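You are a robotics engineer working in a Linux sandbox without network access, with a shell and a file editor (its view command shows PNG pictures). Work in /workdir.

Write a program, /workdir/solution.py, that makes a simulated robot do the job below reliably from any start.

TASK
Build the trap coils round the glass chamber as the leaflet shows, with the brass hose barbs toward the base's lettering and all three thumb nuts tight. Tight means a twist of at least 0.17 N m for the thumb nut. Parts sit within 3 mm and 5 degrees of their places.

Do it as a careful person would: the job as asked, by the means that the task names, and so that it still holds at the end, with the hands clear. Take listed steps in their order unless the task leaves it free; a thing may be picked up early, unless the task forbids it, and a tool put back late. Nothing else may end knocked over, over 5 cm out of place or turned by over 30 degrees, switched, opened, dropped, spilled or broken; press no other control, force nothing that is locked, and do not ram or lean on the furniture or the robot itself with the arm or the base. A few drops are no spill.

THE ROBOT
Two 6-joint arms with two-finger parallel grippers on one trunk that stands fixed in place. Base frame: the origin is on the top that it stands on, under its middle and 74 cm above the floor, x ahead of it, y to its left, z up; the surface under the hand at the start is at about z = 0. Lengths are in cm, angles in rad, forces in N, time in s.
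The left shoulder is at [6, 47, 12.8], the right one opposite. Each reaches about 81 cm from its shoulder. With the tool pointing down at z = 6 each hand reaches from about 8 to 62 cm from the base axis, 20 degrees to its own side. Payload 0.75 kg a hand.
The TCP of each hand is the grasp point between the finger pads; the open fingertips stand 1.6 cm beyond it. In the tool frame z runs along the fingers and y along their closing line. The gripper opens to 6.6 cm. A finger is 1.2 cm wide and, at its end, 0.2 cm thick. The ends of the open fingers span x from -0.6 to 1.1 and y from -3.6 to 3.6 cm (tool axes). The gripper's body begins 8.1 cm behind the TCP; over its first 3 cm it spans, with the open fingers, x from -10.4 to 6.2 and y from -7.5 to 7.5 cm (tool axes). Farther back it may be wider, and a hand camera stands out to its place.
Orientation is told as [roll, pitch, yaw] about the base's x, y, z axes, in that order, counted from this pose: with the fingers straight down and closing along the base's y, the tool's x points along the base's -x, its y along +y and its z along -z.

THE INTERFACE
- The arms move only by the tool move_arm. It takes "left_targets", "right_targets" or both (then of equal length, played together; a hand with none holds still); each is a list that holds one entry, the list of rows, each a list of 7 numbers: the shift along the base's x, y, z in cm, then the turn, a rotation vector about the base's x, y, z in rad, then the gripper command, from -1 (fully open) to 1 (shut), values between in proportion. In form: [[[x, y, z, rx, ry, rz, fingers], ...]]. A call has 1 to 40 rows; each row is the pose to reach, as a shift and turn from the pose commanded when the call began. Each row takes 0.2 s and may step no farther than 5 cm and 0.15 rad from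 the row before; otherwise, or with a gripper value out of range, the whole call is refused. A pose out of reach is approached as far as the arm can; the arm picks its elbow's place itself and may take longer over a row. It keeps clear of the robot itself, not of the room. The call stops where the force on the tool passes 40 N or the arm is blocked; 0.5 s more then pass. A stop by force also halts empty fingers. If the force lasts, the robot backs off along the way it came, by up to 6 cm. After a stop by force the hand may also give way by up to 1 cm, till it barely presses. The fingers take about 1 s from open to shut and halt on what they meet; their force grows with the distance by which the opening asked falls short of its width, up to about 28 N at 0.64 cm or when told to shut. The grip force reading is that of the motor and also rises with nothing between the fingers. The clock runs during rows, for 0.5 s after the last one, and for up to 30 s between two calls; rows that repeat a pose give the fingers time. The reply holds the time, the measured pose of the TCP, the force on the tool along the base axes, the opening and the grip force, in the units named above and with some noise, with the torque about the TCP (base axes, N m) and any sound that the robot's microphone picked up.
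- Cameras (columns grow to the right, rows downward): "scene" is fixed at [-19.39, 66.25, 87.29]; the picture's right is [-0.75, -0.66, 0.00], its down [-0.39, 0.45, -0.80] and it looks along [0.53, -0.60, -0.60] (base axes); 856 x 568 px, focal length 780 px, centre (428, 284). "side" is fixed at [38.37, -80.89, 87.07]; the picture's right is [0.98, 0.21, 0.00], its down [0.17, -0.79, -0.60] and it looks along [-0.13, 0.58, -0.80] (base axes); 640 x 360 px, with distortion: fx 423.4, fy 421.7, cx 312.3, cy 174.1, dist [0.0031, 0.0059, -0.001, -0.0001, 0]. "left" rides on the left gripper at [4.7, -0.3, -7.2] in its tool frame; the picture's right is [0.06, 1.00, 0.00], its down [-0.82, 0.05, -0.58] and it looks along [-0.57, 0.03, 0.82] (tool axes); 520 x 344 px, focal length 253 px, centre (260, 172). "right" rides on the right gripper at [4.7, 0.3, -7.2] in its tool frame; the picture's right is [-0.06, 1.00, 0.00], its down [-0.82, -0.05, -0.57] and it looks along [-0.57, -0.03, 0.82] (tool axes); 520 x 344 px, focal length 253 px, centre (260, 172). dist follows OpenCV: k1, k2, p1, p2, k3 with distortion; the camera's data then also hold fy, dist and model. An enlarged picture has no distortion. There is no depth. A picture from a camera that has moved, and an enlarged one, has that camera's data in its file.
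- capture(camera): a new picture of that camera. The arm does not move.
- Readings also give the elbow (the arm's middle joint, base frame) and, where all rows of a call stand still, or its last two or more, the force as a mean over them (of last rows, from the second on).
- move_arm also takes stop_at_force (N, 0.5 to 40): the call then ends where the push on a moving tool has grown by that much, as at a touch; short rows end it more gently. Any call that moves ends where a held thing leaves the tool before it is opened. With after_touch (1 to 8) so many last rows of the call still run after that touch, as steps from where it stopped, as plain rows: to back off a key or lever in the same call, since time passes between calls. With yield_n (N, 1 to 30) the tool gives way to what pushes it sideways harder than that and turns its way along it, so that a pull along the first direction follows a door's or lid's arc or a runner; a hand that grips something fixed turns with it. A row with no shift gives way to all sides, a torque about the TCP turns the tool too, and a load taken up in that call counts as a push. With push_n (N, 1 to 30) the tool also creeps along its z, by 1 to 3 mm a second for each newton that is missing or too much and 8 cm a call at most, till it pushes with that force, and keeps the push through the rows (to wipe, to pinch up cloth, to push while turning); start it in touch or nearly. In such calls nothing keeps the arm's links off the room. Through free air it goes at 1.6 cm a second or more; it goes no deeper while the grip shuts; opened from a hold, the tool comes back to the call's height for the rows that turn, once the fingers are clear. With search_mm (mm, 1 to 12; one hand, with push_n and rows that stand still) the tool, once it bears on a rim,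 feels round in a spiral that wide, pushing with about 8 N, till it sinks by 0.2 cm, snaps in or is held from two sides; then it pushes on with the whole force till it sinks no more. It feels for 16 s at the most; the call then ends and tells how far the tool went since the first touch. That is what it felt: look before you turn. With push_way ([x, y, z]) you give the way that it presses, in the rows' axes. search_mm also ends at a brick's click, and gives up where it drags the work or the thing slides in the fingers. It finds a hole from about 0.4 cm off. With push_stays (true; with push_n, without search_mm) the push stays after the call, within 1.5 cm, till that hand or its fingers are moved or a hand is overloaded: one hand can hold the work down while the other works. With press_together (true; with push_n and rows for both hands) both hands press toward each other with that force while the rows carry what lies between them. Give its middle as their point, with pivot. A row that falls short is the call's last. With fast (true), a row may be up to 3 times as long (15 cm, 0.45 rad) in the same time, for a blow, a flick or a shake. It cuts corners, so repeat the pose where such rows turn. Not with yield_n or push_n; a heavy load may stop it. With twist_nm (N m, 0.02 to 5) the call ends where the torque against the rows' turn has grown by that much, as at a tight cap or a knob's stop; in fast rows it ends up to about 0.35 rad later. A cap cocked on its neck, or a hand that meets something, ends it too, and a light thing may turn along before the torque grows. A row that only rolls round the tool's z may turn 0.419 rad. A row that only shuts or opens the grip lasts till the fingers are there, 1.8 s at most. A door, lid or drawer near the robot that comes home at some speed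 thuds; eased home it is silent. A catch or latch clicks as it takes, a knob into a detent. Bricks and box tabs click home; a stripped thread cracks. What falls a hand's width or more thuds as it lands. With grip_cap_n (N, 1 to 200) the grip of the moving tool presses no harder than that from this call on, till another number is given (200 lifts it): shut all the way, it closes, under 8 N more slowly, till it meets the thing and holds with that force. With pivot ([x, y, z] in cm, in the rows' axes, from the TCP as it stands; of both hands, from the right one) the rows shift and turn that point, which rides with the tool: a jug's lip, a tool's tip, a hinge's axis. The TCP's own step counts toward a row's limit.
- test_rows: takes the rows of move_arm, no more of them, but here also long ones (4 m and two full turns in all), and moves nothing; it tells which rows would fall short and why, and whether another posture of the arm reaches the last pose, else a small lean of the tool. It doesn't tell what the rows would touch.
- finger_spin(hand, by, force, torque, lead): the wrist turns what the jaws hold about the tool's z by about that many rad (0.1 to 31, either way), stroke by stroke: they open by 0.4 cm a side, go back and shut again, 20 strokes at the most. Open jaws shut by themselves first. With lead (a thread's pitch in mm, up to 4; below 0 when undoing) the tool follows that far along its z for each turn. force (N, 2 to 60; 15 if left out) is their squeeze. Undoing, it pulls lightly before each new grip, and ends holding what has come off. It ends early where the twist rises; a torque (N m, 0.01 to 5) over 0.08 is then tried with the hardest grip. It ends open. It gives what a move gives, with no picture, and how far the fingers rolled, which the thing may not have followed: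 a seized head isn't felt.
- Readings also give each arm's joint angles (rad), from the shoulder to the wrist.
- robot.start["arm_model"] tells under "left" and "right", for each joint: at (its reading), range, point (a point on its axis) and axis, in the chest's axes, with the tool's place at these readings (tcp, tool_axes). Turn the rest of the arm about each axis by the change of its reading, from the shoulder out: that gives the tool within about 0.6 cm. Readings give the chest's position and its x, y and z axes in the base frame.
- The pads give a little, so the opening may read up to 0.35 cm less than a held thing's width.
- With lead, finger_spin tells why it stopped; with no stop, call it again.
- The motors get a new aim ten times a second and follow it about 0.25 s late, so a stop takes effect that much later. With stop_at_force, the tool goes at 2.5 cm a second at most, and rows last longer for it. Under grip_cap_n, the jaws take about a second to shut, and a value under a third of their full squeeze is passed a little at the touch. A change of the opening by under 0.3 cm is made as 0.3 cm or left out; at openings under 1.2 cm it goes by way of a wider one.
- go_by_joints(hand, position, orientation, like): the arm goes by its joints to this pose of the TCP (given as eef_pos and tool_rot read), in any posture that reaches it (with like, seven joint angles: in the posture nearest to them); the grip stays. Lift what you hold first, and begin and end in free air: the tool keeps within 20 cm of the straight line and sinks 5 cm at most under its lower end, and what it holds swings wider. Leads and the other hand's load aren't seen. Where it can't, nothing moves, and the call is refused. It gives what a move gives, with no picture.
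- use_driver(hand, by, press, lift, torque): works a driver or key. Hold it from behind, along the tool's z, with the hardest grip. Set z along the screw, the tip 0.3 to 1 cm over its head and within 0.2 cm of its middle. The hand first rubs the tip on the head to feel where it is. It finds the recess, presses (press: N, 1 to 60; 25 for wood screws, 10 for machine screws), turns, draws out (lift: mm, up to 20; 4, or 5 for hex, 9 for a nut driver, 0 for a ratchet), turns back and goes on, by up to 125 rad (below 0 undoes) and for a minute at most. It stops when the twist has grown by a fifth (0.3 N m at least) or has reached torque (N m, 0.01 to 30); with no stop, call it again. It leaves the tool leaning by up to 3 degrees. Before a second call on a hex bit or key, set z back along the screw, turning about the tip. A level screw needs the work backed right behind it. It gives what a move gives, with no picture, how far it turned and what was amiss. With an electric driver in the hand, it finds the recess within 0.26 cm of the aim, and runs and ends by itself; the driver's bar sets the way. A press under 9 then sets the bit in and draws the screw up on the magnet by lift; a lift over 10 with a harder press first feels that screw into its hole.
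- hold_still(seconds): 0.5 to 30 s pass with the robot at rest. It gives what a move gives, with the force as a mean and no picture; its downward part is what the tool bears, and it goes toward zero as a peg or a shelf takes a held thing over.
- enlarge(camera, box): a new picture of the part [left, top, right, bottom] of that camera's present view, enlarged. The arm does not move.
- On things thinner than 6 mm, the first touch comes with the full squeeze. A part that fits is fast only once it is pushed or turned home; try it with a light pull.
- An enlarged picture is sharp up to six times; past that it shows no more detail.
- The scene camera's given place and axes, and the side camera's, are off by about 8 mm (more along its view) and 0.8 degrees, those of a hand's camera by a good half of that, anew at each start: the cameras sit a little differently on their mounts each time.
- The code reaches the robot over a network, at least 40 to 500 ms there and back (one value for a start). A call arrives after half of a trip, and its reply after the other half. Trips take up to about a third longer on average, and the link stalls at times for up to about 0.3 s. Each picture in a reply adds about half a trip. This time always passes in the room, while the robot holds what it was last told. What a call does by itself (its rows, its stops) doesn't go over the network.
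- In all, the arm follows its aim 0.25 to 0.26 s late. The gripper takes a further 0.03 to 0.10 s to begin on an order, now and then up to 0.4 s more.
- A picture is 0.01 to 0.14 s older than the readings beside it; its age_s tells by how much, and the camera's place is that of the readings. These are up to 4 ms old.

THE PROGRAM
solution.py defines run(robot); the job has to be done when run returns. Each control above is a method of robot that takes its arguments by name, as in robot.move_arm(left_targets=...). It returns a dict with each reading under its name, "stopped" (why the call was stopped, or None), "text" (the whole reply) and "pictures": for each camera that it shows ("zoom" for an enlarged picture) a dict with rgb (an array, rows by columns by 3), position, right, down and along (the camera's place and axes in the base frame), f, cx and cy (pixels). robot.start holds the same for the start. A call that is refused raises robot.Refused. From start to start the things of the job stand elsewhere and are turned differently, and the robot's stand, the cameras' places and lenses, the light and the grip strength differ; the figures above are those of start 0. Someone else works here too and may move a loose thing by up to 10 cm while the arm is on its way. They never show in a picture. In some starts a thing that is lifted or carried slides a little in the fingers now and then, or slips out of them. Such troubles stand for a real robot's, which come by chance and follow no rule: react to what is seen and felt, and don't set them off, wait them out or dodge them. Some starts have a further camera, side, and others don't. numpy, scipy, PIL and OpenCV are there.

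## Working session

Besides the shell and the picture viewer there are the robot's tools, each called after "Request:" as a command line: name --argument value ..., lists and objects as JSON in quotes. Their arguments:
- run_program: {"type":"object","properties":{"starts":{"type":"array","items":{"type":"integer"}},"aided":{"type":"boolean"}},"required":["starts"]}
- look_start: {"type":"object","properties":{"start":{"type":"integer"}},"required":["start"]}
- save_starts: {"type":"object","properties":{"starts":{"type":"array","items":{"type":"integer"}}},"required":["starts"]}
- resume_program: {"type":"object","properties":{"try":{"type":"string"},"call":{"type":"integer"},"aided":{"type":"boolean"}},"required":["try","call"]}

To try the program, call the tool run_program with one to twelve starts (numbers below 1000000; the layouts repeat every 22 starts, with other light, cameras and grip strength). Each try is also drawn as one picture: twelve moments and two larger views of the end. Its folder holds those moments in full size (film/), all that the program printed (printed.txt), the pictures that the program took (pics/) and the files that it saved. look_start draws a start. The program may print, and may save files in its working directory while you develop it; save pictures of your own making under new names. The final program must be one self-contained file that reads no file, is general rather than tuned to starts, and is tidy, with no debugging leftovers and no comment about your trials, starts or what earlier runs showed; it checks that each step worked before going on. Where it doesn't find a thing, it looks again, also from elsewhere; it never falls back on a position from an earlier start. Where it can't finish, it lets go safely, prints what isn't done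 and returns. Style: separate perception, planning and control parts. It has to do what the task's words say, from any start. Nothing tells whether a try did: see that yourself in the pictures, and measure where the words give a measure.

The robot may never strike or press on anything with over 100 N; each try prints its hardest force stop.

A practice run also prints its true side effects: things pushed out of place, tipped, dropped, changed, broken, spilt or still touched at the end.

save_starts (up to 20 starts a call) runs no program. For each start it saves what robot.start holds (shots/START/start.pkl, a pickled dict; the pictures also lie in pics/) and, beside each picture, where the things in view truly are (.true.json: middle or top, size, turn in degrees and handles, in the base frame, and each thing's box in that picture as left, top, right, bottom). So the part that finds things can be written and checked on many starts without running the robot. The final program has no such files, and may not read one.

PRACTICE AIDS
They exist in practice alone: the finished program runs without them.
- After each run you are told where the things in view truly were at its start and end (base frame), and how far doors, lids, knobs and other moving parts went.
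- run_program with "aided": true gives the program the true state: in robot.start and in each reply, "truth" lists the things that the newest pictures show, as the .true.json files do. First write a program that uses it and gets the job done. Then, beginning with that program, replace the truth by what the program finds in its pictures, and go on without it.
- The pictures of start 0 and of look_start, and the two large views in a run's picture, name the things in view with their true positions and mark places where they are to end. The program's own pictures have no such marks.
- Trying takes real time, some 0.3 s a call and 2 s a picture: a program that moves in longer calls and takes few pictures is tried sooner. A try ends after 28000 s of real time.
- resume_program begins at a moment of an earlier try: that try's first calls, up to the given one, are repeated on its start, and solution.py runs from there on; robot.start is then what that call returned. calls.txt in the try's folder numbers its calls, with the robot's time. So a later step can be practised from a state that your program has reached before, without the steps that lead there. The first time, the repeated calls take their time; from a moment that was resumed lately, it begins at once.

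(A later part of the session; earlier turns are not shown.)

Request:
run_program --starts '[20,21,101,202,303,404,505,606,707,808,909,1010]'

```text
start 20: the program ran to its end; ended at 1502 s after 920 calls; force stops 0; side effects: none; picture: runs/033_start20/film.png
truly, at the start (base frame, cm): cooling plate middle [18.4, 7.8, 0.5], turned -2.0 degrees; magnet coil middle [44.1, -3.5, 0.9], turned 89.0 degrees; cooling plate middle [23.9, -37.2, 0.5], turned -116.0 degrees; magnet coil middle [43.3, -35.6, 0.9], turned -80.0 degrees; glass trap chamber middle [38.0, -45.0, 3.5], turned -45.0 degrees; spacer middle [13.4, -21.7, 1.8], turned -75.0 degrees; spacer middle [30.1, -7.1, 1.8], turned 89.0 degrees; spacer middle [49.5, 9.8, 1.8], turned 176.0 degrees; thumb nut middle [20.6, -15.1, 0.7], turned 121.0 degrees; thumb nut middle [43.6, -46.5, 0.7], turned -25.0 degrees; thumb nut middle [45.9, -22.0, 0.7], turned 91.0 degrees; narrow shield tube middle [45.8, 50.3, 4.5], turned -90.0 degrees; heater sleeve middle [35.8, 47.8, 2.9], turned -90.0 degrees; wide shield lid middle [28.8, 57.2, 0.8], turned -90.0 degrees; leaflet middle [62.2, 35.3, 13.3], turned -90.0 degrees; swab tube middle [31.3, -66.0, 4.9], turned -90.0 degrees
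truly, at the end (base frame, cm): cooling plate middle [34.8, -18.8, 1.5], turned -90.0 degrees; magnet coil middle [34.3, -17.9, 8.3], turned 30.0 degrees; cooling plate middle [34.8, -18.8, 9.7], turned -90.0 degrees; magnet coil middle [35.7, -18.8, 2.9], turned -90.0 degrees; glass trap chamber middle [34.8, -18.8, 4.5], turned 15.0 degrees; spacer middle [32.2, -14.3, 5.6], turned -107.0 degrees; spacer middle [40.0, -18.8, 5.6], turned 69.0 degrees; spacer middle [32.2, -23.3, 5.6], turned -167.0 degrees; thumb nut middle [40.0, -18.7, 10.8], turned 60.0 degrees; thumb nut middle [32.2, -14.2, 10.8], turned 109.0 degrees; thumb nut middle [32.2, -23.3, 10.8], turned -153.0 degrees; heater sleeve middle [35.8, 47.8, 2.9], turned -90.0 degrees; narrow shield tube middle [45.8, 50.3, 4.5], turned -90.0 degrees; swab tube middle [31.3, -66.0, 4.9], turned -90.0 degrees; wide shield lid middle [28.8, 57.2, 0.8], turned -90.0 degrees; lens brush middle [23.8, -66.0, 5.2], turned -90.0 degrees
lower coil: the coil is not where it was seen
thumb nut 1: twist 0.29 N m
thumb nut 2: twist 0.26 N m
thumb nut 3: twist 0.27 N m
The stack is built and its three nuts are tight.

start 21: the program ran to its end; ended at 1803 s after 964 calls; force stops 0; side effects: none; picture: runs/033_start21/film.png
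truly, at the start (base frame, cm): cooling plate middle [21.0, -4.2, 0.5], turned 130.0 degrees; magnet coil middle [39.8, -0.4, 0.9], turned -8.0 degrees; cooling plate middle [17.8, -29.7, 0.5], turned -138.0 degrees; magnet coil middle [40.5, -35.2, 0.9], turned 124.0 degrees; glass trap chamber middle [40.6, -49.2, 3.5], turned 97.0 degrees; spacer middle [48.4, 12.3, 1.8], turned -1.0 degrees; spacer middle [26.4, 18.3, 1.8], turned 179.0 degrees; spacer middle [21.2, 9.2, 1.8], turned 66.0 degrees; thumb nut middle [28.0, -45.6, 0.7], turned -129.0 degrees; thumb nut middle [49.7, -52.1, 0.7], turned 36.0 degrees; thumb nut middle [20.8, -47.6, 0.7], turned 96.0 degrees; narrow shield tube middle [45.8, 50.3, 4.5], turned -90.0 degrees; heater sleeve middle [35.8, 47.8, 2.9], turned -90.0 degrees; wide shield lid middle [28.8, 57.2, 0.8], turned -90.0 degrees; leaflet middle [62.2, 35.3, 13.3], turned -90.0 degrees; copper solenoid middle [36.8, 21.8, 3.8], turned -90.0 degrees
truly, at the end (base frame, cm): cooling plate middle [34.9, -18.8, 1.5], turned -90.0 degrees; magnet coil middle [34.3, -17.9, 2.9], turned 30.0 degrees; cooling plate middle [34.8, -18.8, 9.7], turned -90.0 degrees; magnet coil middle [34.3, -19.6, 8.3], turned 150.0 degrees; glass trap chamber middle [34.8, -18.8, 4.5], turned 53.0 degrees; spacer middle [32.2, -23.3, 5.6], turned -3.0 degrees; spacer middle [32.1, -14.3, 5.6], turned 161.0 degrees; spacer middle [40.0, -18.7, 5.6], turned 33.0 degrees; thumb nut middle [40.0, -18.7, 10.8], turned -88.0 degrees; thumb nut middle [32.2, -14.2, 10.8], turned -85.0 degrees; thumb nut middle [32.2, -23.3, 10.8], turned 81.0 degrees; heater sleeve middle [35.8, 47.8, 2.9], turned -90.0 degrees; narrow shield tube middle [45.8, 50.3, 4.5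], turned -90.0 degrees; wide shield lid middle [28.8, 57.2, 0.8], turned -90.0 degrees; swab tube middle [31.3, -66.0, 4.9], turned -90.0 degrees; lens brush middle [23.8, -66.0, 5.2], turned -90.0 degrees
lower coil: the coil is not where it was seen
thumb nut 1: twist 0.31 N m
thumb nut 2: twist 0.29 N m
thumb nut 3: twist 0.28 N m
The stack is built and its three nuts are tight.

start 101: the program ran to its end; ended at 1293 s after 775 calls; force stops 0; side effects: none; picture: runs/033_start101/film.png
truly, at the start (base frame, cm): cooling plate middle [24.4, -5.6, 0.5], turned -128.0 degrees; magnet coil middle [44.0, 6.4, 0.9], turned -93.0 degrees; cooling plate middle [22.2, -53.5, 0.5], turned 104.0 degrees; magnet coil middle [43.6, -35.7, 0.9], turned -81.0 degrees; glass trap chamber middle [33.4, -29.8, 3.5], turned -121.0 degrees; spacer middle [35.4, 3.7, 1.8], turned -89.0 degrees; spacer middle [14.9, 6.1, 1.8], turned 81.0 degrees; spacer middle [18.3, -18.9, 1.8], turned 168.0 degrees; thumb nut middle [33.9, -35.5, 0.7], turned 152.0 degrees; thumb nut middle [22.6, -43.7, 0.7], turned -13.0 degrees; thumb nut middle [23.9, -31.9, 0.7], turned 155.0 degrees; heater sleeve middle [35.8, 47.8, 2.9], turned -90.0 degrees; narrow shield tube middle [45.8, 50.3, 4.5], turned -90.0 degrees; wide shield lid middle [28.8, 57.2, 0.8], turned -90.0 degrees; vapour cell middle [27.3, 22.8, 2.5], turned -90.0 degrees; copper solenoid middle [36.8, 21.8, 3.8], turned -90.0 degrees
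truly, at the end (base frame, cm): cooling plate middle [34.9, -18.7, 1.5], turned -90.0 degrees; magnet coil middle [34.3, -19.6, 8.3], turned 150.0 degrees; cooling plate middle [34.9, -18.7, 9.7], turned -90.0 degrees; magnet coil middle [35.8, -18.8, 2.9], turned -90.0 degrees; glass trap chamber middle [34.8, -18.8, 4.5], turned -108.0 degrees; spacer middle [32.2, -23.2, 5.6], turned -110.0 degrees; spacer middle [40.0, -18.7, 5.6], turned 67.0 degrees; spacer middle [32.2, -14.3, 5.6], turned 157.0 degrees; thumb nut middle [40.0, -18.7, 10.8], turned -167.0 degrees; thumb nut middle [32.2, -23.3, 10.8], turned 27.0 degrees; thumb nut middle [32.2, -14.2, 10.8], turned -179.0 degrees; heater sleeve middle [35.8, 47.8, 2.9], turned -90.0 degrees; narrow shield tube middle [45.8, 50.3, 4.5], turned -90.0 degrees; wide shield lid middle [28.8, 57.2, 0.8], turned -90.0 degrees; swab tube middle [31.3, -66.0, 4.9], turned -90.0 degrees; lens brush middle [23.8, -66.0, 5.2], turned -90.0 degrees
thumb nut 1: twist 0.29 N m
thumb nut 2: twist 0.32 N m
thumb nut 3: twist 0.28 N m
The stack is built and its three nuts are tight.

start 202: the program ran to its end; ended at 2405 s after 1212 calls; force stops 0; side effects: none; picture: runs/033_start202/film.png
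truly, at the start (base frame, cm): cooling plate middle [29.3, -2.2, 0.5], turned -90.0 degrees; magnet coil middle [43.7, -3.6, 0.9], turned -22.0 degrees; cooling plate middle [23.2, -32.5, 0.5], turned -110.0 degrees; magnet coil middle [43.9, -39.2, 0.9], turned 4.0 degrees; glass trap chamber middle [30.2, -47.2, 3.5], turned 172.0 degrees; spacer middle [13.7, -4.7, 1.8], turned 151.0 degrees; spacer middle [29.6, 8.1, 1.8], turned -135.0 degrees; spacer middle [20.5, 3.1, 1.8], turned 123.0 degrees; thumb nut middle [20.4, -18.0, 0.7], turned 13.0 degrees; thumb nut middle [19.8, -48.0, 0.7], turned -65.0 degrees; thumb nut middle [37.0, -29.9, 0.7], turned -164.0 degrees; heater sleeve middle [35.8, 47.8, 2.9], turned -90.0 degrees; narrow shield tube middle [45.8, 50.3, 4.5], turned -90.0 degrees; wide shield lid middle [28.8, 57.3, 0.8], turned -90.0 degrees; vapour cell middle [27.3, 22.8, 2.5], turned -90.0 degrees; copper solenoid middle [36.8, 21.8, 3.8], turned -90.0 degrees
truly, at the end (base frame, cm): cooling plate middle [34.8, -18.8, 1.5], turned -90.0 degrees; magnet coil middle [34.3, -17.9, 2.9], turned 30.0 degrees; cooling plate middle [34.8, -18.8, 9.7], turned -90.0 degrees; magnet coil middle [34.3, -17.9, 8.3], turned 30.0 degrees; glass trap chamber middle [34.9, -18.7, 4.5], turned 140.0 degrees; spacer middle [32.3, -14.2, 5.6], turned 155.0 degrees; spacer middle [32.2, -23.2, 5.6], turned -159.0 degrees; spacer middle [40.0, -18.7, 5.6], turned 95.0 degrees; thumb nut middle [40.0, -18.7, 10.8], turned -59.0 degrees; thumb nut middle [32.2, -14.2, 10.8], turned -33.0 degrees; thumb nut middle [32.2, -23.2, 10.8], turned -78.0 degrees; heater sleeve middle [35.8, 47.8, 2.9], turned -90.0 degrees; narrow shield tube middle [45.8,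 50.3, 4.5], turned -90.0 degrees; wide shield lid middle [28.8, 57.3, 0.8], turned -90.0 degrees; swab tube middle [31.3, -66.0, 4.9], turned -90.0 degrees; lens brush middle [23.8, -66.0, 5.2], turned -90.0 degrees
upper coil: the coil is not where it was seen
thumb nut 1: stopped in row 8 (right hand): the held thing left the tool; the commanded pose is now the measured one
thumb nut 2: stopped in row 10 (right hand): the held thing left the tool; the commanded pose is now the measured one
thumb nut 3: there is no free way to take a thumb nut
thumb nut 3: there is no free way to take a thumb nut
thumb nut 3: there is no free way to take a thumb nut
thumb nut 3: stopped in row 25 (right hand): the held thing left the tool; the commanded pose is now the measured one
thumb nut 3: the thumb nut lies the other way up
thumb nut 1: twist 0.23 N m
thumb nut 2: twist 0.21 N m
thumb nut 3: twist 0.27 N m
The stack is built and its three nuts are tight.

start 303: the program ran to its end; ended at 2133 s after 981 calls; force stops 0; side effects: none; picture: runs/033_start303/film.png
truly, at the start (base frame, cm): cooling plate middle [33.2, -4.4, 0.5], turned 5.0 degrees; magnet coil middle [15.2, -18.8, 0.9], turned 157.0 degrees; cooling plate middle [29.5, -34.6, 0.5], turned 107.0 degrees; magnet coil middle [44.7, -39.1, 0.9], turned -98.0 degrees; glass trap chamber middle [43.1, -17.1, 3.5], turned -178.0 degrees; spacer middle [19.7, -5.5, 1.8], turned 48.0 degrees; spacer middle [11.9, -4.1, 1.8], turned 162.0 degrees; spacer middle [19.6, -1.7, 1.8], turned -48.0 degrees; thumb nut middle [16.9, -37.0, 0.7], turned -118.0 degrees; thumb nut middle [37.5, -48.6, 0.7], turned 77.0 degrees; thumb nut middle [25.7, -24.1, 0.7], turned 19.0 degrees; heater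 sleeve middle [35.8, 47.8, 2.9], turned -90.0 degrees; narrow shield tube middle [45.8, 50.3, 4.5], turned -90.0 degrees; wide shield lid middle [28.8, 57.2, 0.8], turned -90.0 degrees; vapour cell middle [27.3, 22.8, 2.5], turned -90.0 degrees; copper solenoid middle [36.8, 21.8, 3.8], turned -90.0 degrees
truly, at the end (base frame, cm): cooling plate middle [34.8, -18.7, 1.5], turned -90.0 degrees; magnet coil middle [34.4, -19.6, 2.9], turned 150.0 degrees; cooling plate middle [34.8, -18.8, 9.7], turned -90.0 degrees; magnet coil middle [35.8, -18.7, 8.3], turned -90.0 degrees; glass trap chamber middle [34.8, -18.7, 4.5], turned 73.0 degrees; spacer middle [32.2, -14.3, 5.6], turned 19.0 degrees; spacer middle [32.2, -23.2, 5.6], turned -157.0 degrees; spacer middle [40.0, -18.8, 5.6], turned -73.0 degrees; thumb nut middle [32.2, -23.3, 10.8], turned -159.0 degrees; thumb nut middle [40.0, -18.7, 10.8], turned 42.0 degrees; thumb nut middle [32.2, -14.2, 10.8], turned -176.0 degrees; heater sleeve middle [35.8, 47.8, 2.9], turned -90.0 degrees; narrow shield tube middle [45.8, 50.3, 4.5], turned -90.0 degrees; wide shield lid middle [28.8, 57.2, 0.8], turned -90.0 degrees; swab tube middle [31.3, -66.0, 4.9], turned -90.0 degrees; lens brush middle [23.8, -66.0, 5.2], turned -90.0 degrees
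glass chamber: stopped in row 8 (right hand): the held thing left the tool; the commanded pose is now the measured one
glass chamber: stopped in row 8 (right hand): the held thing left the tool; the commanded pose is now the measured one
thumb nut 3: stopped in row 8 (right hand): the held thing left the tool; the commanded pose is now the measured one
thumb nut 3: stopped in row 8 (right hand): the held thing left the tool; the commanded pose is now the measured one
thumb nut 3: the thumb nut lies the other way up
thumb nut 1: twist 0.28 N m
thumb nut 2: twist 0.31 N m
thumb nut 3: twist 0.30 N m
The stack is built and its three nuts are tight.

start 404: the program ran to its end; ended at 1714 s after 807 calls; force stops 0; side effects: none; picture: runs/033_start404/film.png
truly, at the start (base frame, cm): cooling plate middle [19.1, -8.1, 0.5], turned -67.0 degrees; magnet coil middle [42.0, -1.7, 0.9], turned 135.0 degrees; cooling plate middle [23.3, -32.7, 0.5], turned 7.0 degrees; magnet coil middle [45.4, -33.3, 0.9], turned -86.0 degrees; glass trap chamber middle [61.3, -46.2, 3.5], turned 136.0 degrees; spacer middle [24.8, 7.1, 1.8], turned 73.0 degrees; spacer middle [28.4, 7.4, 1.8], turned 14.0 degrees; spacer middle [48.6, 11.8, 1.8], turned -157.0 degrees; thumb nut middle [34.3, -48.4, 0.7], turned 30.0 degrees; thumb nut middle [45.6, -44.1, 0.7], turned -65.0 degrees; thumb nut middle [45.4, -13.3, 0.7], turned -105.0 degrees; heater sleeve middle [35.8, 47.8, 2.9], turned -90.0 degrees; narrow shield tube middle [45.8, 50.3, 4.5], turned -90.0 degrees; wide shield lid middle [28.8, 57.3, 0.8], turned -90.0 degrees; swab tube middle [31.3, -66.0, 4.9], turned -90.0 degrees; lens brush middle [23.8, -66.0, 5.2], turned -90.0 degrees
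truly, at the end (base frame, cm): cooling plate middle [34.8, -18.7, 1.5], turned -90.0 degrees; magnet coil middle [34.4, -19.6, 2.9], turned 150.0 degrees; cooling plate middle [34.8, -18.8, 9.7], turned -90.0 degrees; magnet coil middle [35.8, -18.8, 8.3], turned -90.0 degrees; glass trap chamber middle [34.8, -18.7, 4.5], turned -74.0 degrees; spacer middle [40.1, -18.7, 5.6], turned 73.0 degrees; spacer middle [32.3, -14.2, 5.6], turned 0.0 degrees; spacer middle [32.2, -23.3, 5.6], turned -156.0 degrees; thumb nut middle [32.2, -14.2, 10.8], turned 5.0 degrees; thumb nut middle [40.0, -18.7, 10.8], turned -10.0 degrees; thumb nut middle [32.2, -23.2, 10.8], turned -173.0 degrees; heater sleeve middle [35.8, 47.8, 2.9], turned -90.0 degrees; narrow shield tube middle [45.8, 50.3, 4.5], turned -90.0 degrees; swab tube middle [31.3, -66.0, 4.9], turned -90.0 degrees; wide shield lid middle [28.8, 57.3, 0.8], turned -90.0 degrees; lens brush middle [23.8, -66.0, 5.2], turned -90.0 degrees
thumb nut 1: twist 0.30 N m
thumb nut 2: twist 0.35 N m
thumb nut 3: twist 0.31 N m
The stack is built and its three nuts are tight.

start 505: the program ran to its end; ended at 1454 s after 919 calls; force stops 0; side effects: none; picture: runs/033_start505/film.png
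truly, at the start (base frame, cm): cooling plate middle [21.0, -4.2, 0.5], turned 130.0 degrees; magnet coil middle [39.8, -0.4, 0.9], turned -8.0 degrees; cooling plate middle [17.8, -29.7, 0.5], turned -138.0 degrees; magnet coil middle [40.5, -35.2, 0.9], turned 124.0 degrees; glass trap chamber middle [40.6, -49.2, 3.5], turned 97.0 degrees; spacer middle [48.4, 12.3, 1.8], turned -1.0 degrees; spacer middle [26.4, 18.3, 1.8], turned 179.0 degrees; spacer middle [21.2, 9.2, 1.8], turned 66.0 degrees; thumb nut middle [28.0, -45.6, 0.7], turned -129.0 degrees; thumb nut middle [49.7, -52.1, 0.7], turned 36.0 degrees; thumb nut middle [20.8, -47.6, 0.7], turned 96.0 degrees; narrow shield tube middle [45.8, 50.3, 4.5], turned -90.0 degrees; heater sleeve middle [35.8, 47.8, 2.9], turned -90.0 degrees; wide shield lid middle [28.8, 57.2, 0.8], turned -90.0 degrees; leaflet middle [62.2, 35.3, 13.3], turned -90.0 degrees; copper solenoid middle [36.8, 21.8, 3.8], turned -90.0 degrees
truly, at the end (base frame, cm): cooling plate middle [34.9, -18.8, 1.5], turned -90.0 degrees; magnet coil middle [34.3, -17.9, 8.3], turned 30.0 degrees; cooling plate middle [34.8, -18.8, 9.7], turned -90.0 degrees; magnet coil middle [34.4, -19.6, 2.9], turned 150.0 degrees; glass trap chamber middle [34.8, -18.8, 4.5], turned 68.0 degrees; spacer middle [32.2, -23.3, 5.6], turned 59.0 degrees; spacer middle [32.2, -14.2, 5.6], turned 172.0 degrees; spacer middle [40.0, -18.7, 5.6], turned 36.0 degrees; thumb nut middle [40.0, -18.7, 10.8], turned -76.0 degrees; thumb nut middle [32.2, -14.2, 10.8], turned -34.0 degrees; thumb nut middle [32.2, -23.3, 10.8], turned 80.0 degrees; heater sleeve middle [35.8, 47.8, 2.9], turned -90.0 degrees; narrow shield tube middle [45.8, 50.3, 4.5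], turned -90.0 degrees; wide shield lid middle [28.8, 57.2, 0.8], turned -90.0 degrees; swab tube middle [31.3, -66.0, 4.9], turned -90.0 degrees; lens brush middle [23.8, -66.0, 5.2], turned -90.0 degrees
thumb nut 1: twist 0.29 N m
thumb nut 2: twist 0.34 N m
thumb nut 3: twist 0.29 N m
The stack is built and its three nuts are tight.

start 606: the program did not end by itself; ended at 600 s after 359 calls; force stops 0; side effects: tc spacer is still touched; picture: runs/033_start606/film.png
truly, at the start (base frame, cm): cooling plate middle [29.3, -2.3, 0.5], turned -90.0 degrees; magnet coil middle [43.1, -1.6, 0.9], turned -87.0 degrees; cooling plate middle [17.7, -22.6, 0.5], turned -156.0 degrees; magnet coil middle [45.2, -44.8, 0.9], turned 175.0 degrees; glass trap chamber middle [48.3, -18.1, 3.5], turned -135.0 degrees; spacer middle [9.7, -4.2, 1.8], turned -165.0 degrees; spacer middle [18.2, 10.6, 1.8], turned 12.0 degrees; thumb nut middle [24.7, -38.9, 0.7], turned -105.0 degrees; thumb nut middle [20.7, -45.2, 0.7], turned -14.0 degrees; thumb nut middle [57.8, -43.3, 0.7], turned 20.0 degrees; narrow shield tube middle [45.8, 50.3, 4.5], turned -90.0 degrees; heater sleeve middle [35.8, 47.8, 2.9], turned -90.0 degrees; wide shield lid middle [28.8, 57.2, 0.8], turned -90.0 degrees; leaflet middle [62.2, 35.3, 13.3], turned -90.0 degrees; swab tube middle [31.3, -66.0, 4.9], turned -90.0 degrees; dropper bottle middle [38.3, -66.0, 4.5], turned -90.0 degrees
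truly, at the end (base frame, cm): cooling plate middle [34.9, -18.7, 1.5], turned -90.0 degrees; magnet coil middle [35.8, -18.7, 2.9], turned -90.0 degrees; cooling plate middle [17.7, -22.6, 0.5], turned -156.0 degrees; magnet coil middle [45.2, -44.8, 0.9], turned 175.0 degrees; glass trap chamber middle [34.8, -18.7, 4.5], turned 41.0 degrees; spacer middle [32.2, -14.2, 5.6], turned -135.0 degrees; spacer middle [40.0, -18.8, 5.6], turned -23.0 degrees; spacer middle [32.2, -23.2, 14.1], turned 165.0 degrees; thumb nut middle [24.7, -38.9, 0.7], turned -105.0 degrees; thumb nut middle [20.7, -45.2, 0.7], turned -14.0 degrees; thumb nut middle [57.8, -43.3, 0.7], turned 20.0 degrees; heater sleeve middle [35.8, 47.8, 2.9], turned -90.0 degrees; leaflet middle [62.4, -16.3, 13.3], turned -91.0 degrees; narrow shield tube middle [45.8, 50.3, 4.5], turned -90.0 degrees; wide shield lid middle [28.8, 57.2, 0.8], turned -90.0 degrees; vapour cell middle [27.3, 22.8, 2.5], turned -90.0 degrees

start 707: the program ran to its end; ended at 1774 s after 951 calls; force stops 0; side effects: none; picture: runs/033_start707/film.png
truly, at the start (base frame, cm): cooling plate middle [12.9, -13.3, 0.5], turned -53.0 degrees; magnet coil middle [42.3, -4.6, 0.9], turned -104.0 degrees; cooling plate middle [24.6, -37.3, 0.5], turned -80.0 degrees; magnet coil middle [45.0, -35.1, 0.9], turned -94.0 degrees; glass trap chamber middle [49.0, -51.0, 3.5], turned 60.0 degrees; spacer middle [29.2, 3.4, 1.8], turned 13.0 degrees; spacer middle [52.2, 6.1, 1.8], turned -154.0 degrees; spacer middle [37.2, 16.8, 1.8], turned -121.0 degrees; thumb nut middle [45.1, -26.3, 0.7], turned -87.0 degrees; thumb nut middle [34.8, -48.3, 0.7], turned 163.0 degrees; thumb nut middle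 [22.6, -48.5, 0.7], turned -170.0 degrees; heater sleeve middle [35.8, 47.8, 2.9], turned -90.0 degrees; narrow shield tube middle [45.8, 50.3, 4.5], turned -90.0 degrees; wide shield lid middle [28.8, 57.3, 0.8], turned -90.0 degrees; swab tube middle [31.3, -66.0, 4.9], turned -90.0 degrees; dropper bottle middle [38.3, -66.0, 4.5], turned -90.0 degrees
truly, at the end (base frame, cm): cooling plate middle [34.9, -18.7, 1.5], turned -90.0 degrees; magnet coil middle [35.8, -18.7, 2.9], turned -90.0 degrees; cooling plate middle [34.8, -18.7, 9.7], turned -90.0 degrees; magnet coil middle [35.7, -18.8, 8.3], turned -90.0 degrees; glass trap chamber middle [34.8, -18.7, 4.5], turned -31.0 degrees; spacer middle [40.0, -18.7, 5.6], turned -2.0 degrees; spacer middle [32.2, -23.3, 5.6], turned -38.0 degrees; spacer middle [32.2, -14.3, 5.6], turned -94.0 degrees; thumb nut middle [32.2, -14.2, 10.8], turned 87.0 degrees; thumb nut middle [40.0, -18.7, 10.8], turned 59.0 degrees; thumb nut middle [32.2, -23.2, 10.8], turned -161.0 degrees; heater sleeve middle [35.8, 47.8, 2.9], turned -90.0 degrees; narrow shield tube middle [45.8, 50.3, 4.5], turned -90.0 degrees; wide shield lid middle [28.8, 57.3, 0.8], turned -90.0 degrees; swab tube middle [31.3, -66.0, 4.9], turned -90.0 degrees; lens brush middle [23.8, -66.0, 5.2], turned -90.0 degrees
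thumb nut 1: twist 0.27 N m
thumb nut 2: twist 0.34 N m
thumb nut 3: twist 0.33 N m
The stack is built and its three nuts are tight.

start 808: the program ran to its end; ended at 1409 s after 793 calls; force stops 0; side effects: none; picture: runs/033_start808/film.png
truly, at the start (base frame, cm): cooling plate middle [18.8, -4.7, 0.5], turned -12.0 degrees; magnet coil middle [40.9, -4.4, 0.9], turned 11.0 degrees; cooling plate middle [31.6, -46.4, 0.5], turned -124.0 degrees; magnet coil middle [18.2, -22.6, 0.9], turned 85.0 degrees; glass trap chamber middle [39.2, -31.7, 3.5], turned 31.0 degrees; spacer middle [58.6, 10.1, 1.8], turned 50.0 degrees; spacer middle [30.4, 10.9, 1.8], turned 149.0 degrees; spacer middle [28.2, 4.9, 1.8], turned -141.0 degrees; thumb nut middle [44.3, -31.0, 0.7], turned 169.0 degrees; thumb nut middle [31.3, -31.4, 0.7], turned 101.0 degrees; thumb nut middle [10.3, -31.8, 0.7], turned 45.0 degrees; heater sleeve middle [35.8, 47.8, 2.9], turned -90.0 degrees; narrow shield tube middle [45.8, 50.3, 4.5], turned -90.0 degrees; wide shield lid middle [28.8, 57.3, 0.8], turned -90.0 degrees; swab tube middle [31.3, -66.0, 4.9], turned -90.0 degrees; vapour cell middle [27.3, 22.8, 2.5], turned -90.0 degrees
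truly, at the end (base frame, cm): cooling plate middle [34.8, -18.7, 1.5], turned -90.0 degrees; magnet coil middle [34.3, -17.9, 2.9], turned 30.0 degrees; cooling plate middle [34.9, -18.7, 9.7], turned -90.0 degrees; magnet coil middle [34.3, -17.9, 8.3], turned 30.0 degrees; glass trap chamber middle [34.8, -18.8, 4.5], turned 46.0 degrees; spacer middle [32.2, -23.3, 5.6], turned -57.0 degrees; spacer middle [32.2, -14.2, 5.6], turned 134.0 degrees; spacer middle [40.1, -18.7, 5.6], turned -157.0 degrees; thumb nut middle [32.2, -14.2, 10.8], turned -30.0 degrees; thumb nut middle [40.0, -18.7, 10.8], turned -159.0 degrees; thumb nut middle [32.2, -23.2, 10.8], turned -49.0 degrees; heater sleeve middle [35.8, 47.8, 2.9], turned -90.0 degrees; narrow shield tube middle [45.8, 50.3, 4.5], turned -90.0 degrees; swab tube middle [31.3, -66.0, 4.9], turned -90.0 degrees; lens brush middle [23.8, -66.0, 5.2], turned -90.0 degrees; dropper bottle middle [38.3, -66.0, 4.5], turned -90.0 degrees
thumb nut 1: twist 0.31 N m
thumb nut 2: twist 0.28 N m
thumb nut 3: twist 0.33 N m
The stack is built and its three nuts are tight.

start 909: the program ran to its end; ended at 1652 s after 1011 calls; force stops 0; side effects: none; picture: runs/033_start909/film.png
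truly, at the start (base frame, cm): cooling plate middle [21.3, 1.7, 0.5], turned 11.0 degrees; magnet coil middle [41.8, 3.4, 0.9], turned -89.0 degrees; cooling plate middle [28.7, -46.6, 0.5], turned 93.0 degrees; magnet coil middle [48.3, -53.1, 0.9], turned -173.0 degrees; glass trap chamber middle [34.7, -7.2, 3.5], turned -124.0 degrees; spacer middle [19.2, -12.4, 1.8], turned 37.0 degrees; spacer middle [11.4, 1.5, 1.8], turned -4.0 degrees; spacer middle [43.9, -6.3, 1.8], turned 78.0 degrees; thumb nut middle [34.4, -34.6, 0.7], turned 1.0 degrees; thumb nut middle [17.4, -23.6, 0.7], turned 161.0 degrees; thumb nut middle [27.4, -8.6, 0.7], turned 177.0 degrees; heater sleeve middle [35.8, 47.8, 2.9], turned -90.0 degrees; narrow shield tube middle [45.8, 50.3, 4.5], turned -90.0 degrees; wide shield lid middle [28.8, 57.3, 0.8], turned -90.0 degrees; vapour cell middle [27.3, 22.8, 2.5], turned -90.0 degrees; copper solenoid middle [36.8, 21.8, 3.8], turned -90.0 degrees
truly, at the end (base frame, cm): cooling plate middle [34.8, -18.7, 1.5], turned -90.0 degrees; magnet coil middle [35.8, -18.7, 2.9], turned -90.0 degrees; cooling plate middle [34.8, -18.8, 9.7], turned -90.0 degrees; magnet coil middle [35.8, -18.8, 8.3], turned -90.0 degrees; glass trap chamber middle [34.8, -18.7, 4.5], turned -128.0 degrees; spacer middle [40.0, -18.8, 5.6], turned 9.0 degrees; spacer middle [32.2, -23.3, 5.6], turned 13.0 degrees; spacer middle [32.2, -14.2, 5.6], turned -71.0 degrees; thumb nut middle [32.2, -23.2, 10.8], turned 12.0 degrees; thumb nut middle [40.0, -18.7, 10.8], turned 141.0 degrees; thumb nut middle [32.2, -14.2, 10.8], turned 141.0 degrees; heater sleeve middle [35.8, 47.8, 2.9], turned -90.0 degrees; narrow shield tube middle [45.8, 50.3, 4.5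], turned -90.0 degrees; wide shield lid middle [28.8, 57.3, 0.8], turned -90.0 degrees; swab tube middle [31.3, -66.0, 4.9], turned -90.0 degrees; lens brush middle [23.8, -66.0, 5.2], turned -90.0 degrees
upper coil: stopped in row 10 (right hand): the held thing left the tool; the commanded pose is now the measured one
thumb nut 1: the thumb nut is not where it was seen
thumb nut 3: stopped in row 9 (right hand): the held thing left the tool; the commanded pose is now the measured one
thumb nut 3: stopped in row 10 (right hand): the held thing left the tool; the commanded pose is now the measured one
thumb nut 3: the thumb nut lies the other way up
thumb nut 1: twist 0.34 N m
thumb nut 2: twist 0.33 N m
thumb nut 3: twist 0.32 N m
The stack is built and its three nuts are tight.

start 1010: the program ran to its end; ended at 1773 s after 881 calls; force stops 0; side effects: none; picture: runs/033_start1010/film.png
truly, at the start (base frame, cm): cooling plate middle [18.4, 7.8, 0.5], turned -2.0 degrees; magnet coil middle [44.1, -3.5, 0.9], turned 89.0 degrees; cooling plate middle [24.0, -37.2, 0.5], turned -116.0 degrees; magnet coil middle [43.3, -35.6, 0.9], turned -80.0 degrees; glass trap chamber middle [38.0, -45.0, 3.5], turned -45.0 degrees; spacer middle [13.4, -21.7, 1.8], turned -75.0 degrees; spacer middle [30.1, -7.1, 1.8], turned 89.0 degrees; spacer middle [49.5, 9.8, 1.8], turned 176.0 degrees; thumb nut middle [20.7, -15.1, 0.7], turned 121.0 degrees; thumb nut middle [43.6, -46.5, 0.7], turned -25.0 degrees; thumb nut middle [45.9, -22.0, 0.7], turned 91.0 degrees; heater sleeve middle [35.8, 47.8, 2.9], turned -90.0 degrees; narrow shield tube middle [45.8, 50.3, 4.5], turned -90.0 degrees; wide shield lid middle [28.8, 57.3, 0.8], turned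 -90.0 degrees; vapour cell middle [27.3, 22.8, 2.5], turned -90.0 degrees; copper solenoid middle [36.8, 21.8, 3.8], turned -90.0 degrees
truly, at the end (base frame, cm): cooling plate middle [34.8, -18.7, 1.5], turned -90.0 degrees; magnet coil middle [34.3, -17.9, 8.3], turned 30.0 degrees; cooling plate middle [34.8, -18.8, 9.7], turned -90.0 degrees; magnet coil middle [35.7, -18.7, 2.9], turned -90.0 degrees; glass trap chamber middle [34.8, -18.8, 4.5], turned 15.0 degrees; spacer middle [32.2, -14.2, 5.6], turned -108.0 degrees; spacer middle [40.0, -18.7, 5.6], turned 69.0 degrees; spacer middle [32.2, -23.3, 5.6], turned -166.0 degrees; thumb nut middle [40.0, -18.7, 10.8], turned -1.0 degrees; thumb nut middle [32.2, -14.2, 10.8], turned -117.0 degrees; thumb nut middle [32.2, -23.2, 10.8], turned -151.0 degrees; heater sleeve middle [35.8, 47.8, 2.9], turned -90.0 degrees; narrow shield tube middle [45.8, 50.3, 4.5], turned -90.0 degrees; swab tube middle [31.3, -66.0, 4.9], turned -90.0 degrees; wide shield lid middle [28.8, 57.3, 0.8], turned -90.0 degrees; lens brush middle [23.8, -66.0, 5.2], turned -90.0 degrees
thumb nut 1: twist 0.25 N m
thumb nut 2: twist 0.26 N m
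thumb nut 3: twist 0.30 N m
The stack is built and its three nuts are tight.
```

```bash
cd /workdir; md5sum solution.py; ls -la --time-style=full-iso runs/033_start606 | head; echo "--printed"; cat runs/033_start606/printed.txt; echo "--calls"; tail -22 runs/033_start606/calls.txt; ls -t --time-style=full-iso -l runs/033_start606/pics | head -5; ls -tr --time-style=full-iso -l runs/033_start606/pics | sed -n 2,3p; for s in 20 21 101 202 303 404 505 606 707 808 909 1010; do echo "$s $(stat -c %y runs/033_start$s/film.png | cut -c12-19)"; done | tr '\n' ';'; free -m; nproc; dmesg 2>/dev/null | tail -5; cat /sys/fs/cgroup/memory.max /sys/fs/cgroup/memory.events /sys/fs/cgroup/memory.peak 2>/dev/null
```

```text
6b28184e2e0e1871bcf744250cbcbb6e  solution.py
total 1712
drwxr-xr-x   4 agent agent    4096 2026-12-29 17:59:31.203824722 +0000 .
drwxr-xr-x 120 agent agent    4096 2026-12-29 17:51:16.675809431 +0000 ..
-rw-r--r--   1 agent agent    7272 1970-01-01 00:00:00.000000000 +0000 calls.txt
drwxr-xr-x   2 agent agent    4096 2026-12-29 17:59:31.135824719 +0000 film
-rw-r--r--   1 agent agent 1606307 1970-01-01 00:00:00.000000000 +0000 film.png
drwxr-xr-x   2 agent agent   12288 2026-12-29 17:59:09.749890261 +0000 pics
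-rw-r--r--   1 agent agent       0 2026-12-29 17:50:56.900712197 +0000 printed.txt
-rw-r--r--   1 agent agent  106644 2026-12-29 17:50:56.482963596 +0000 solution.py
--printed
--calls
338 566.5 s move_arm
339 568.0 s move_arm
340 573.2 s move_arm
341 573.4 s capture
342 573.6 s enlarge
343 576.1 s move_arm
344 576.2 s capture
345 576.5 s enlarge
346 579.2 s move_arm
347 580.6 s move_arm
348 581.9 s move_arm
349 583.1 s move_arm
350 584.3 s move_arm
351 586.6 s move_arm
352 589.2 s move_arm
353 589.3 s capture
354 589.5 s enlarge
355 595.6 s move_arm
356 595.7 s capture
357 595.9 s enlarge
358 598.6 s move_arm
359 599.9 s move_arm
total 33936
-rw-r--r-- 1 agent agent    195 1970-01-01 00:00:00.000000000 +0000 000_left.json
-rw-r--r-- 1 agent agent 251680 1970-01-01 00:00:00.000000000 +0000 000_left.png
-rw-r--r-- 1 agent agent    197 1970-01-01 00:00:00.000000000 +0000 000_right.json
-rw-r--r-- 1 agent agent 223510 1970-01-01 00:00:00.000000000 +0000 000_right.png
-rw-r--r-- 1 agent agent 210926 1970-01-01 00:00:00.000000000 +0000 398_zoom.png
-rw-r--r-- 1 agent agent    196 1970-01-01 00:00:00.000000000 +0000 398_zoom.json
20 00:00:00;21 00:00:00;101 00:00:00;202 00:00:00;303 00:00:00;404 00:00:00;505 00:00:00;606 00:00:00;707 00:00:00;808 00:00:00;909 00:00:00;1010 00:00:00;               total        used        free      shared  buff/cache   available
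Mem:            3984         310        3732          13         129        3673
Swap:              0           0           0
2
```

View /workdir/runs/033_start606/film.png

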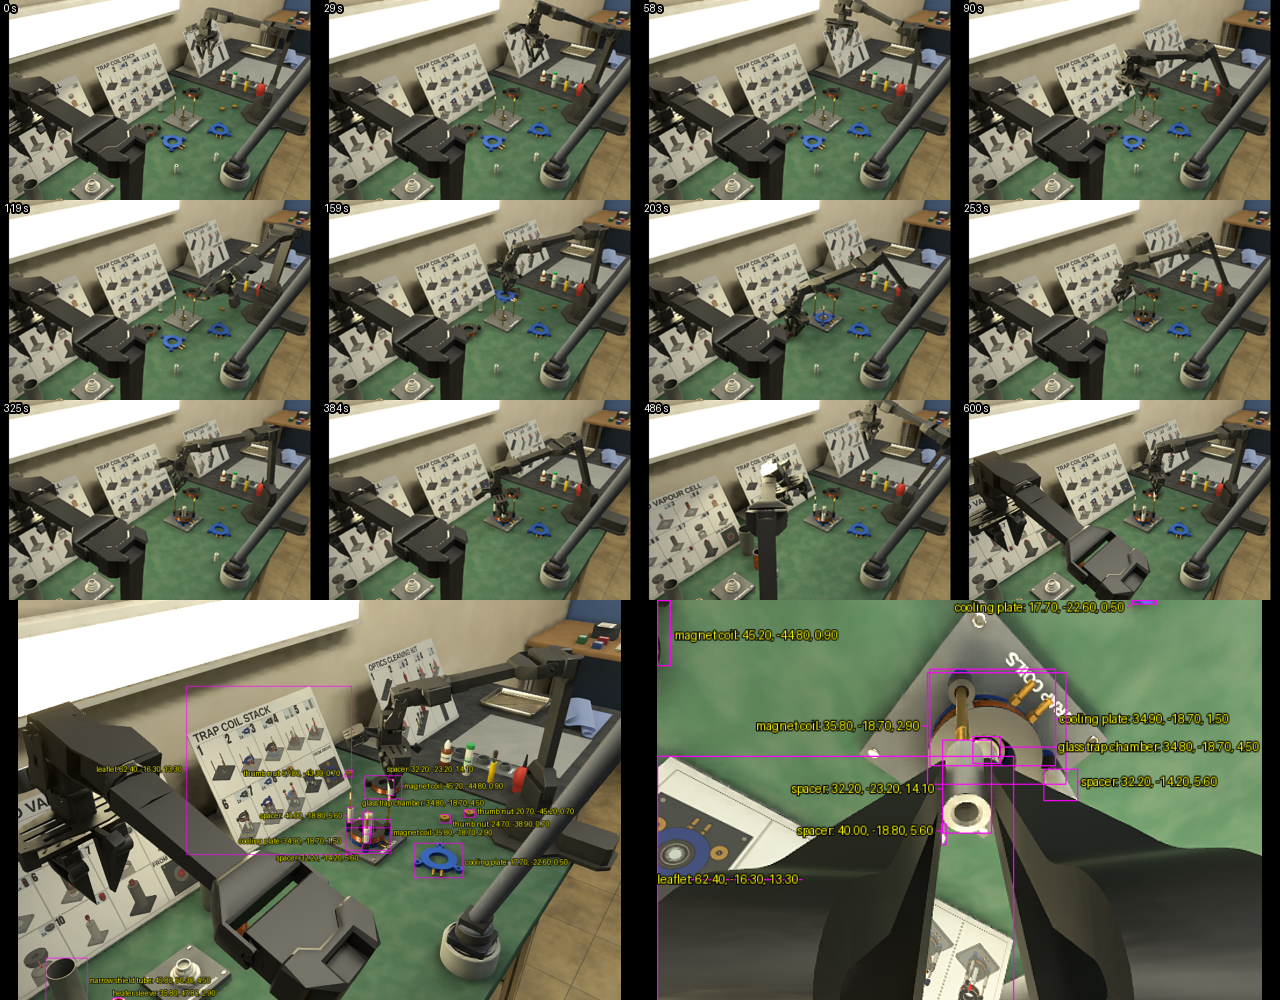

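```bash
cd /workdir && md5sum solution.py && ls runs | tail -15 && ls -la runs/033_start606 | head -30 && tail -15 runs/033_start606/calls.txt | cut -c1-220; free -m
```

```text
6b28184e2e0e1871bcf744250cbcbb6e  solution.py
032_start55
032_start57
032_start60
033_start101
033_start1010
033_start20
033_start202
033_start21
033_start303
033_start404
033_start505
033_start606
033_start707
033_start808
033_start909
total 1712
drwxr-xr-x   4 agent agent    4096 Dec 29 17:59 .
drwxr-xr-x 120 agent agent    4096 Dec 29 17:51 ..
-rw-r--r--   1 agent agent    7272 Jan  1  1970 calls.txt
drwxr-xr-x   2 agent agent    4096 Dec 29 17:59 film
-rw-r--r--   1 agent agent 1606307 Jan  1  1970 film.png
drwxr-xr-x   2 agent agent   12288 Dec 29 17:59 pics
-rw-r--r--   1 agent agent       0 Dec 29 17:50 printed.txt
-rw-r--r--   1 agent agent  106644 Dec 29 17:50 solution.py
345 576.5 s enlarge
346 579.2 s move_arm
347 580.6 s move_arm
348 581.9 s move_arm
349 583.1 s move_arm
350 584.3 s move_arm
351 586.6 s move_arm
352 589.2 s move_arm
353 589.3 s capture
354 589.5 s enlarge
355 595.6 s move_arm
356 595.7 s capture
357 595.9 s enlarge
358 598.6 s move_arm
359 599.9 s move_arm
               total        used        free      shared  buff/cache   available
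Mem:            3984         332        3697          13         157        3652
Swap:              0           0           0
```

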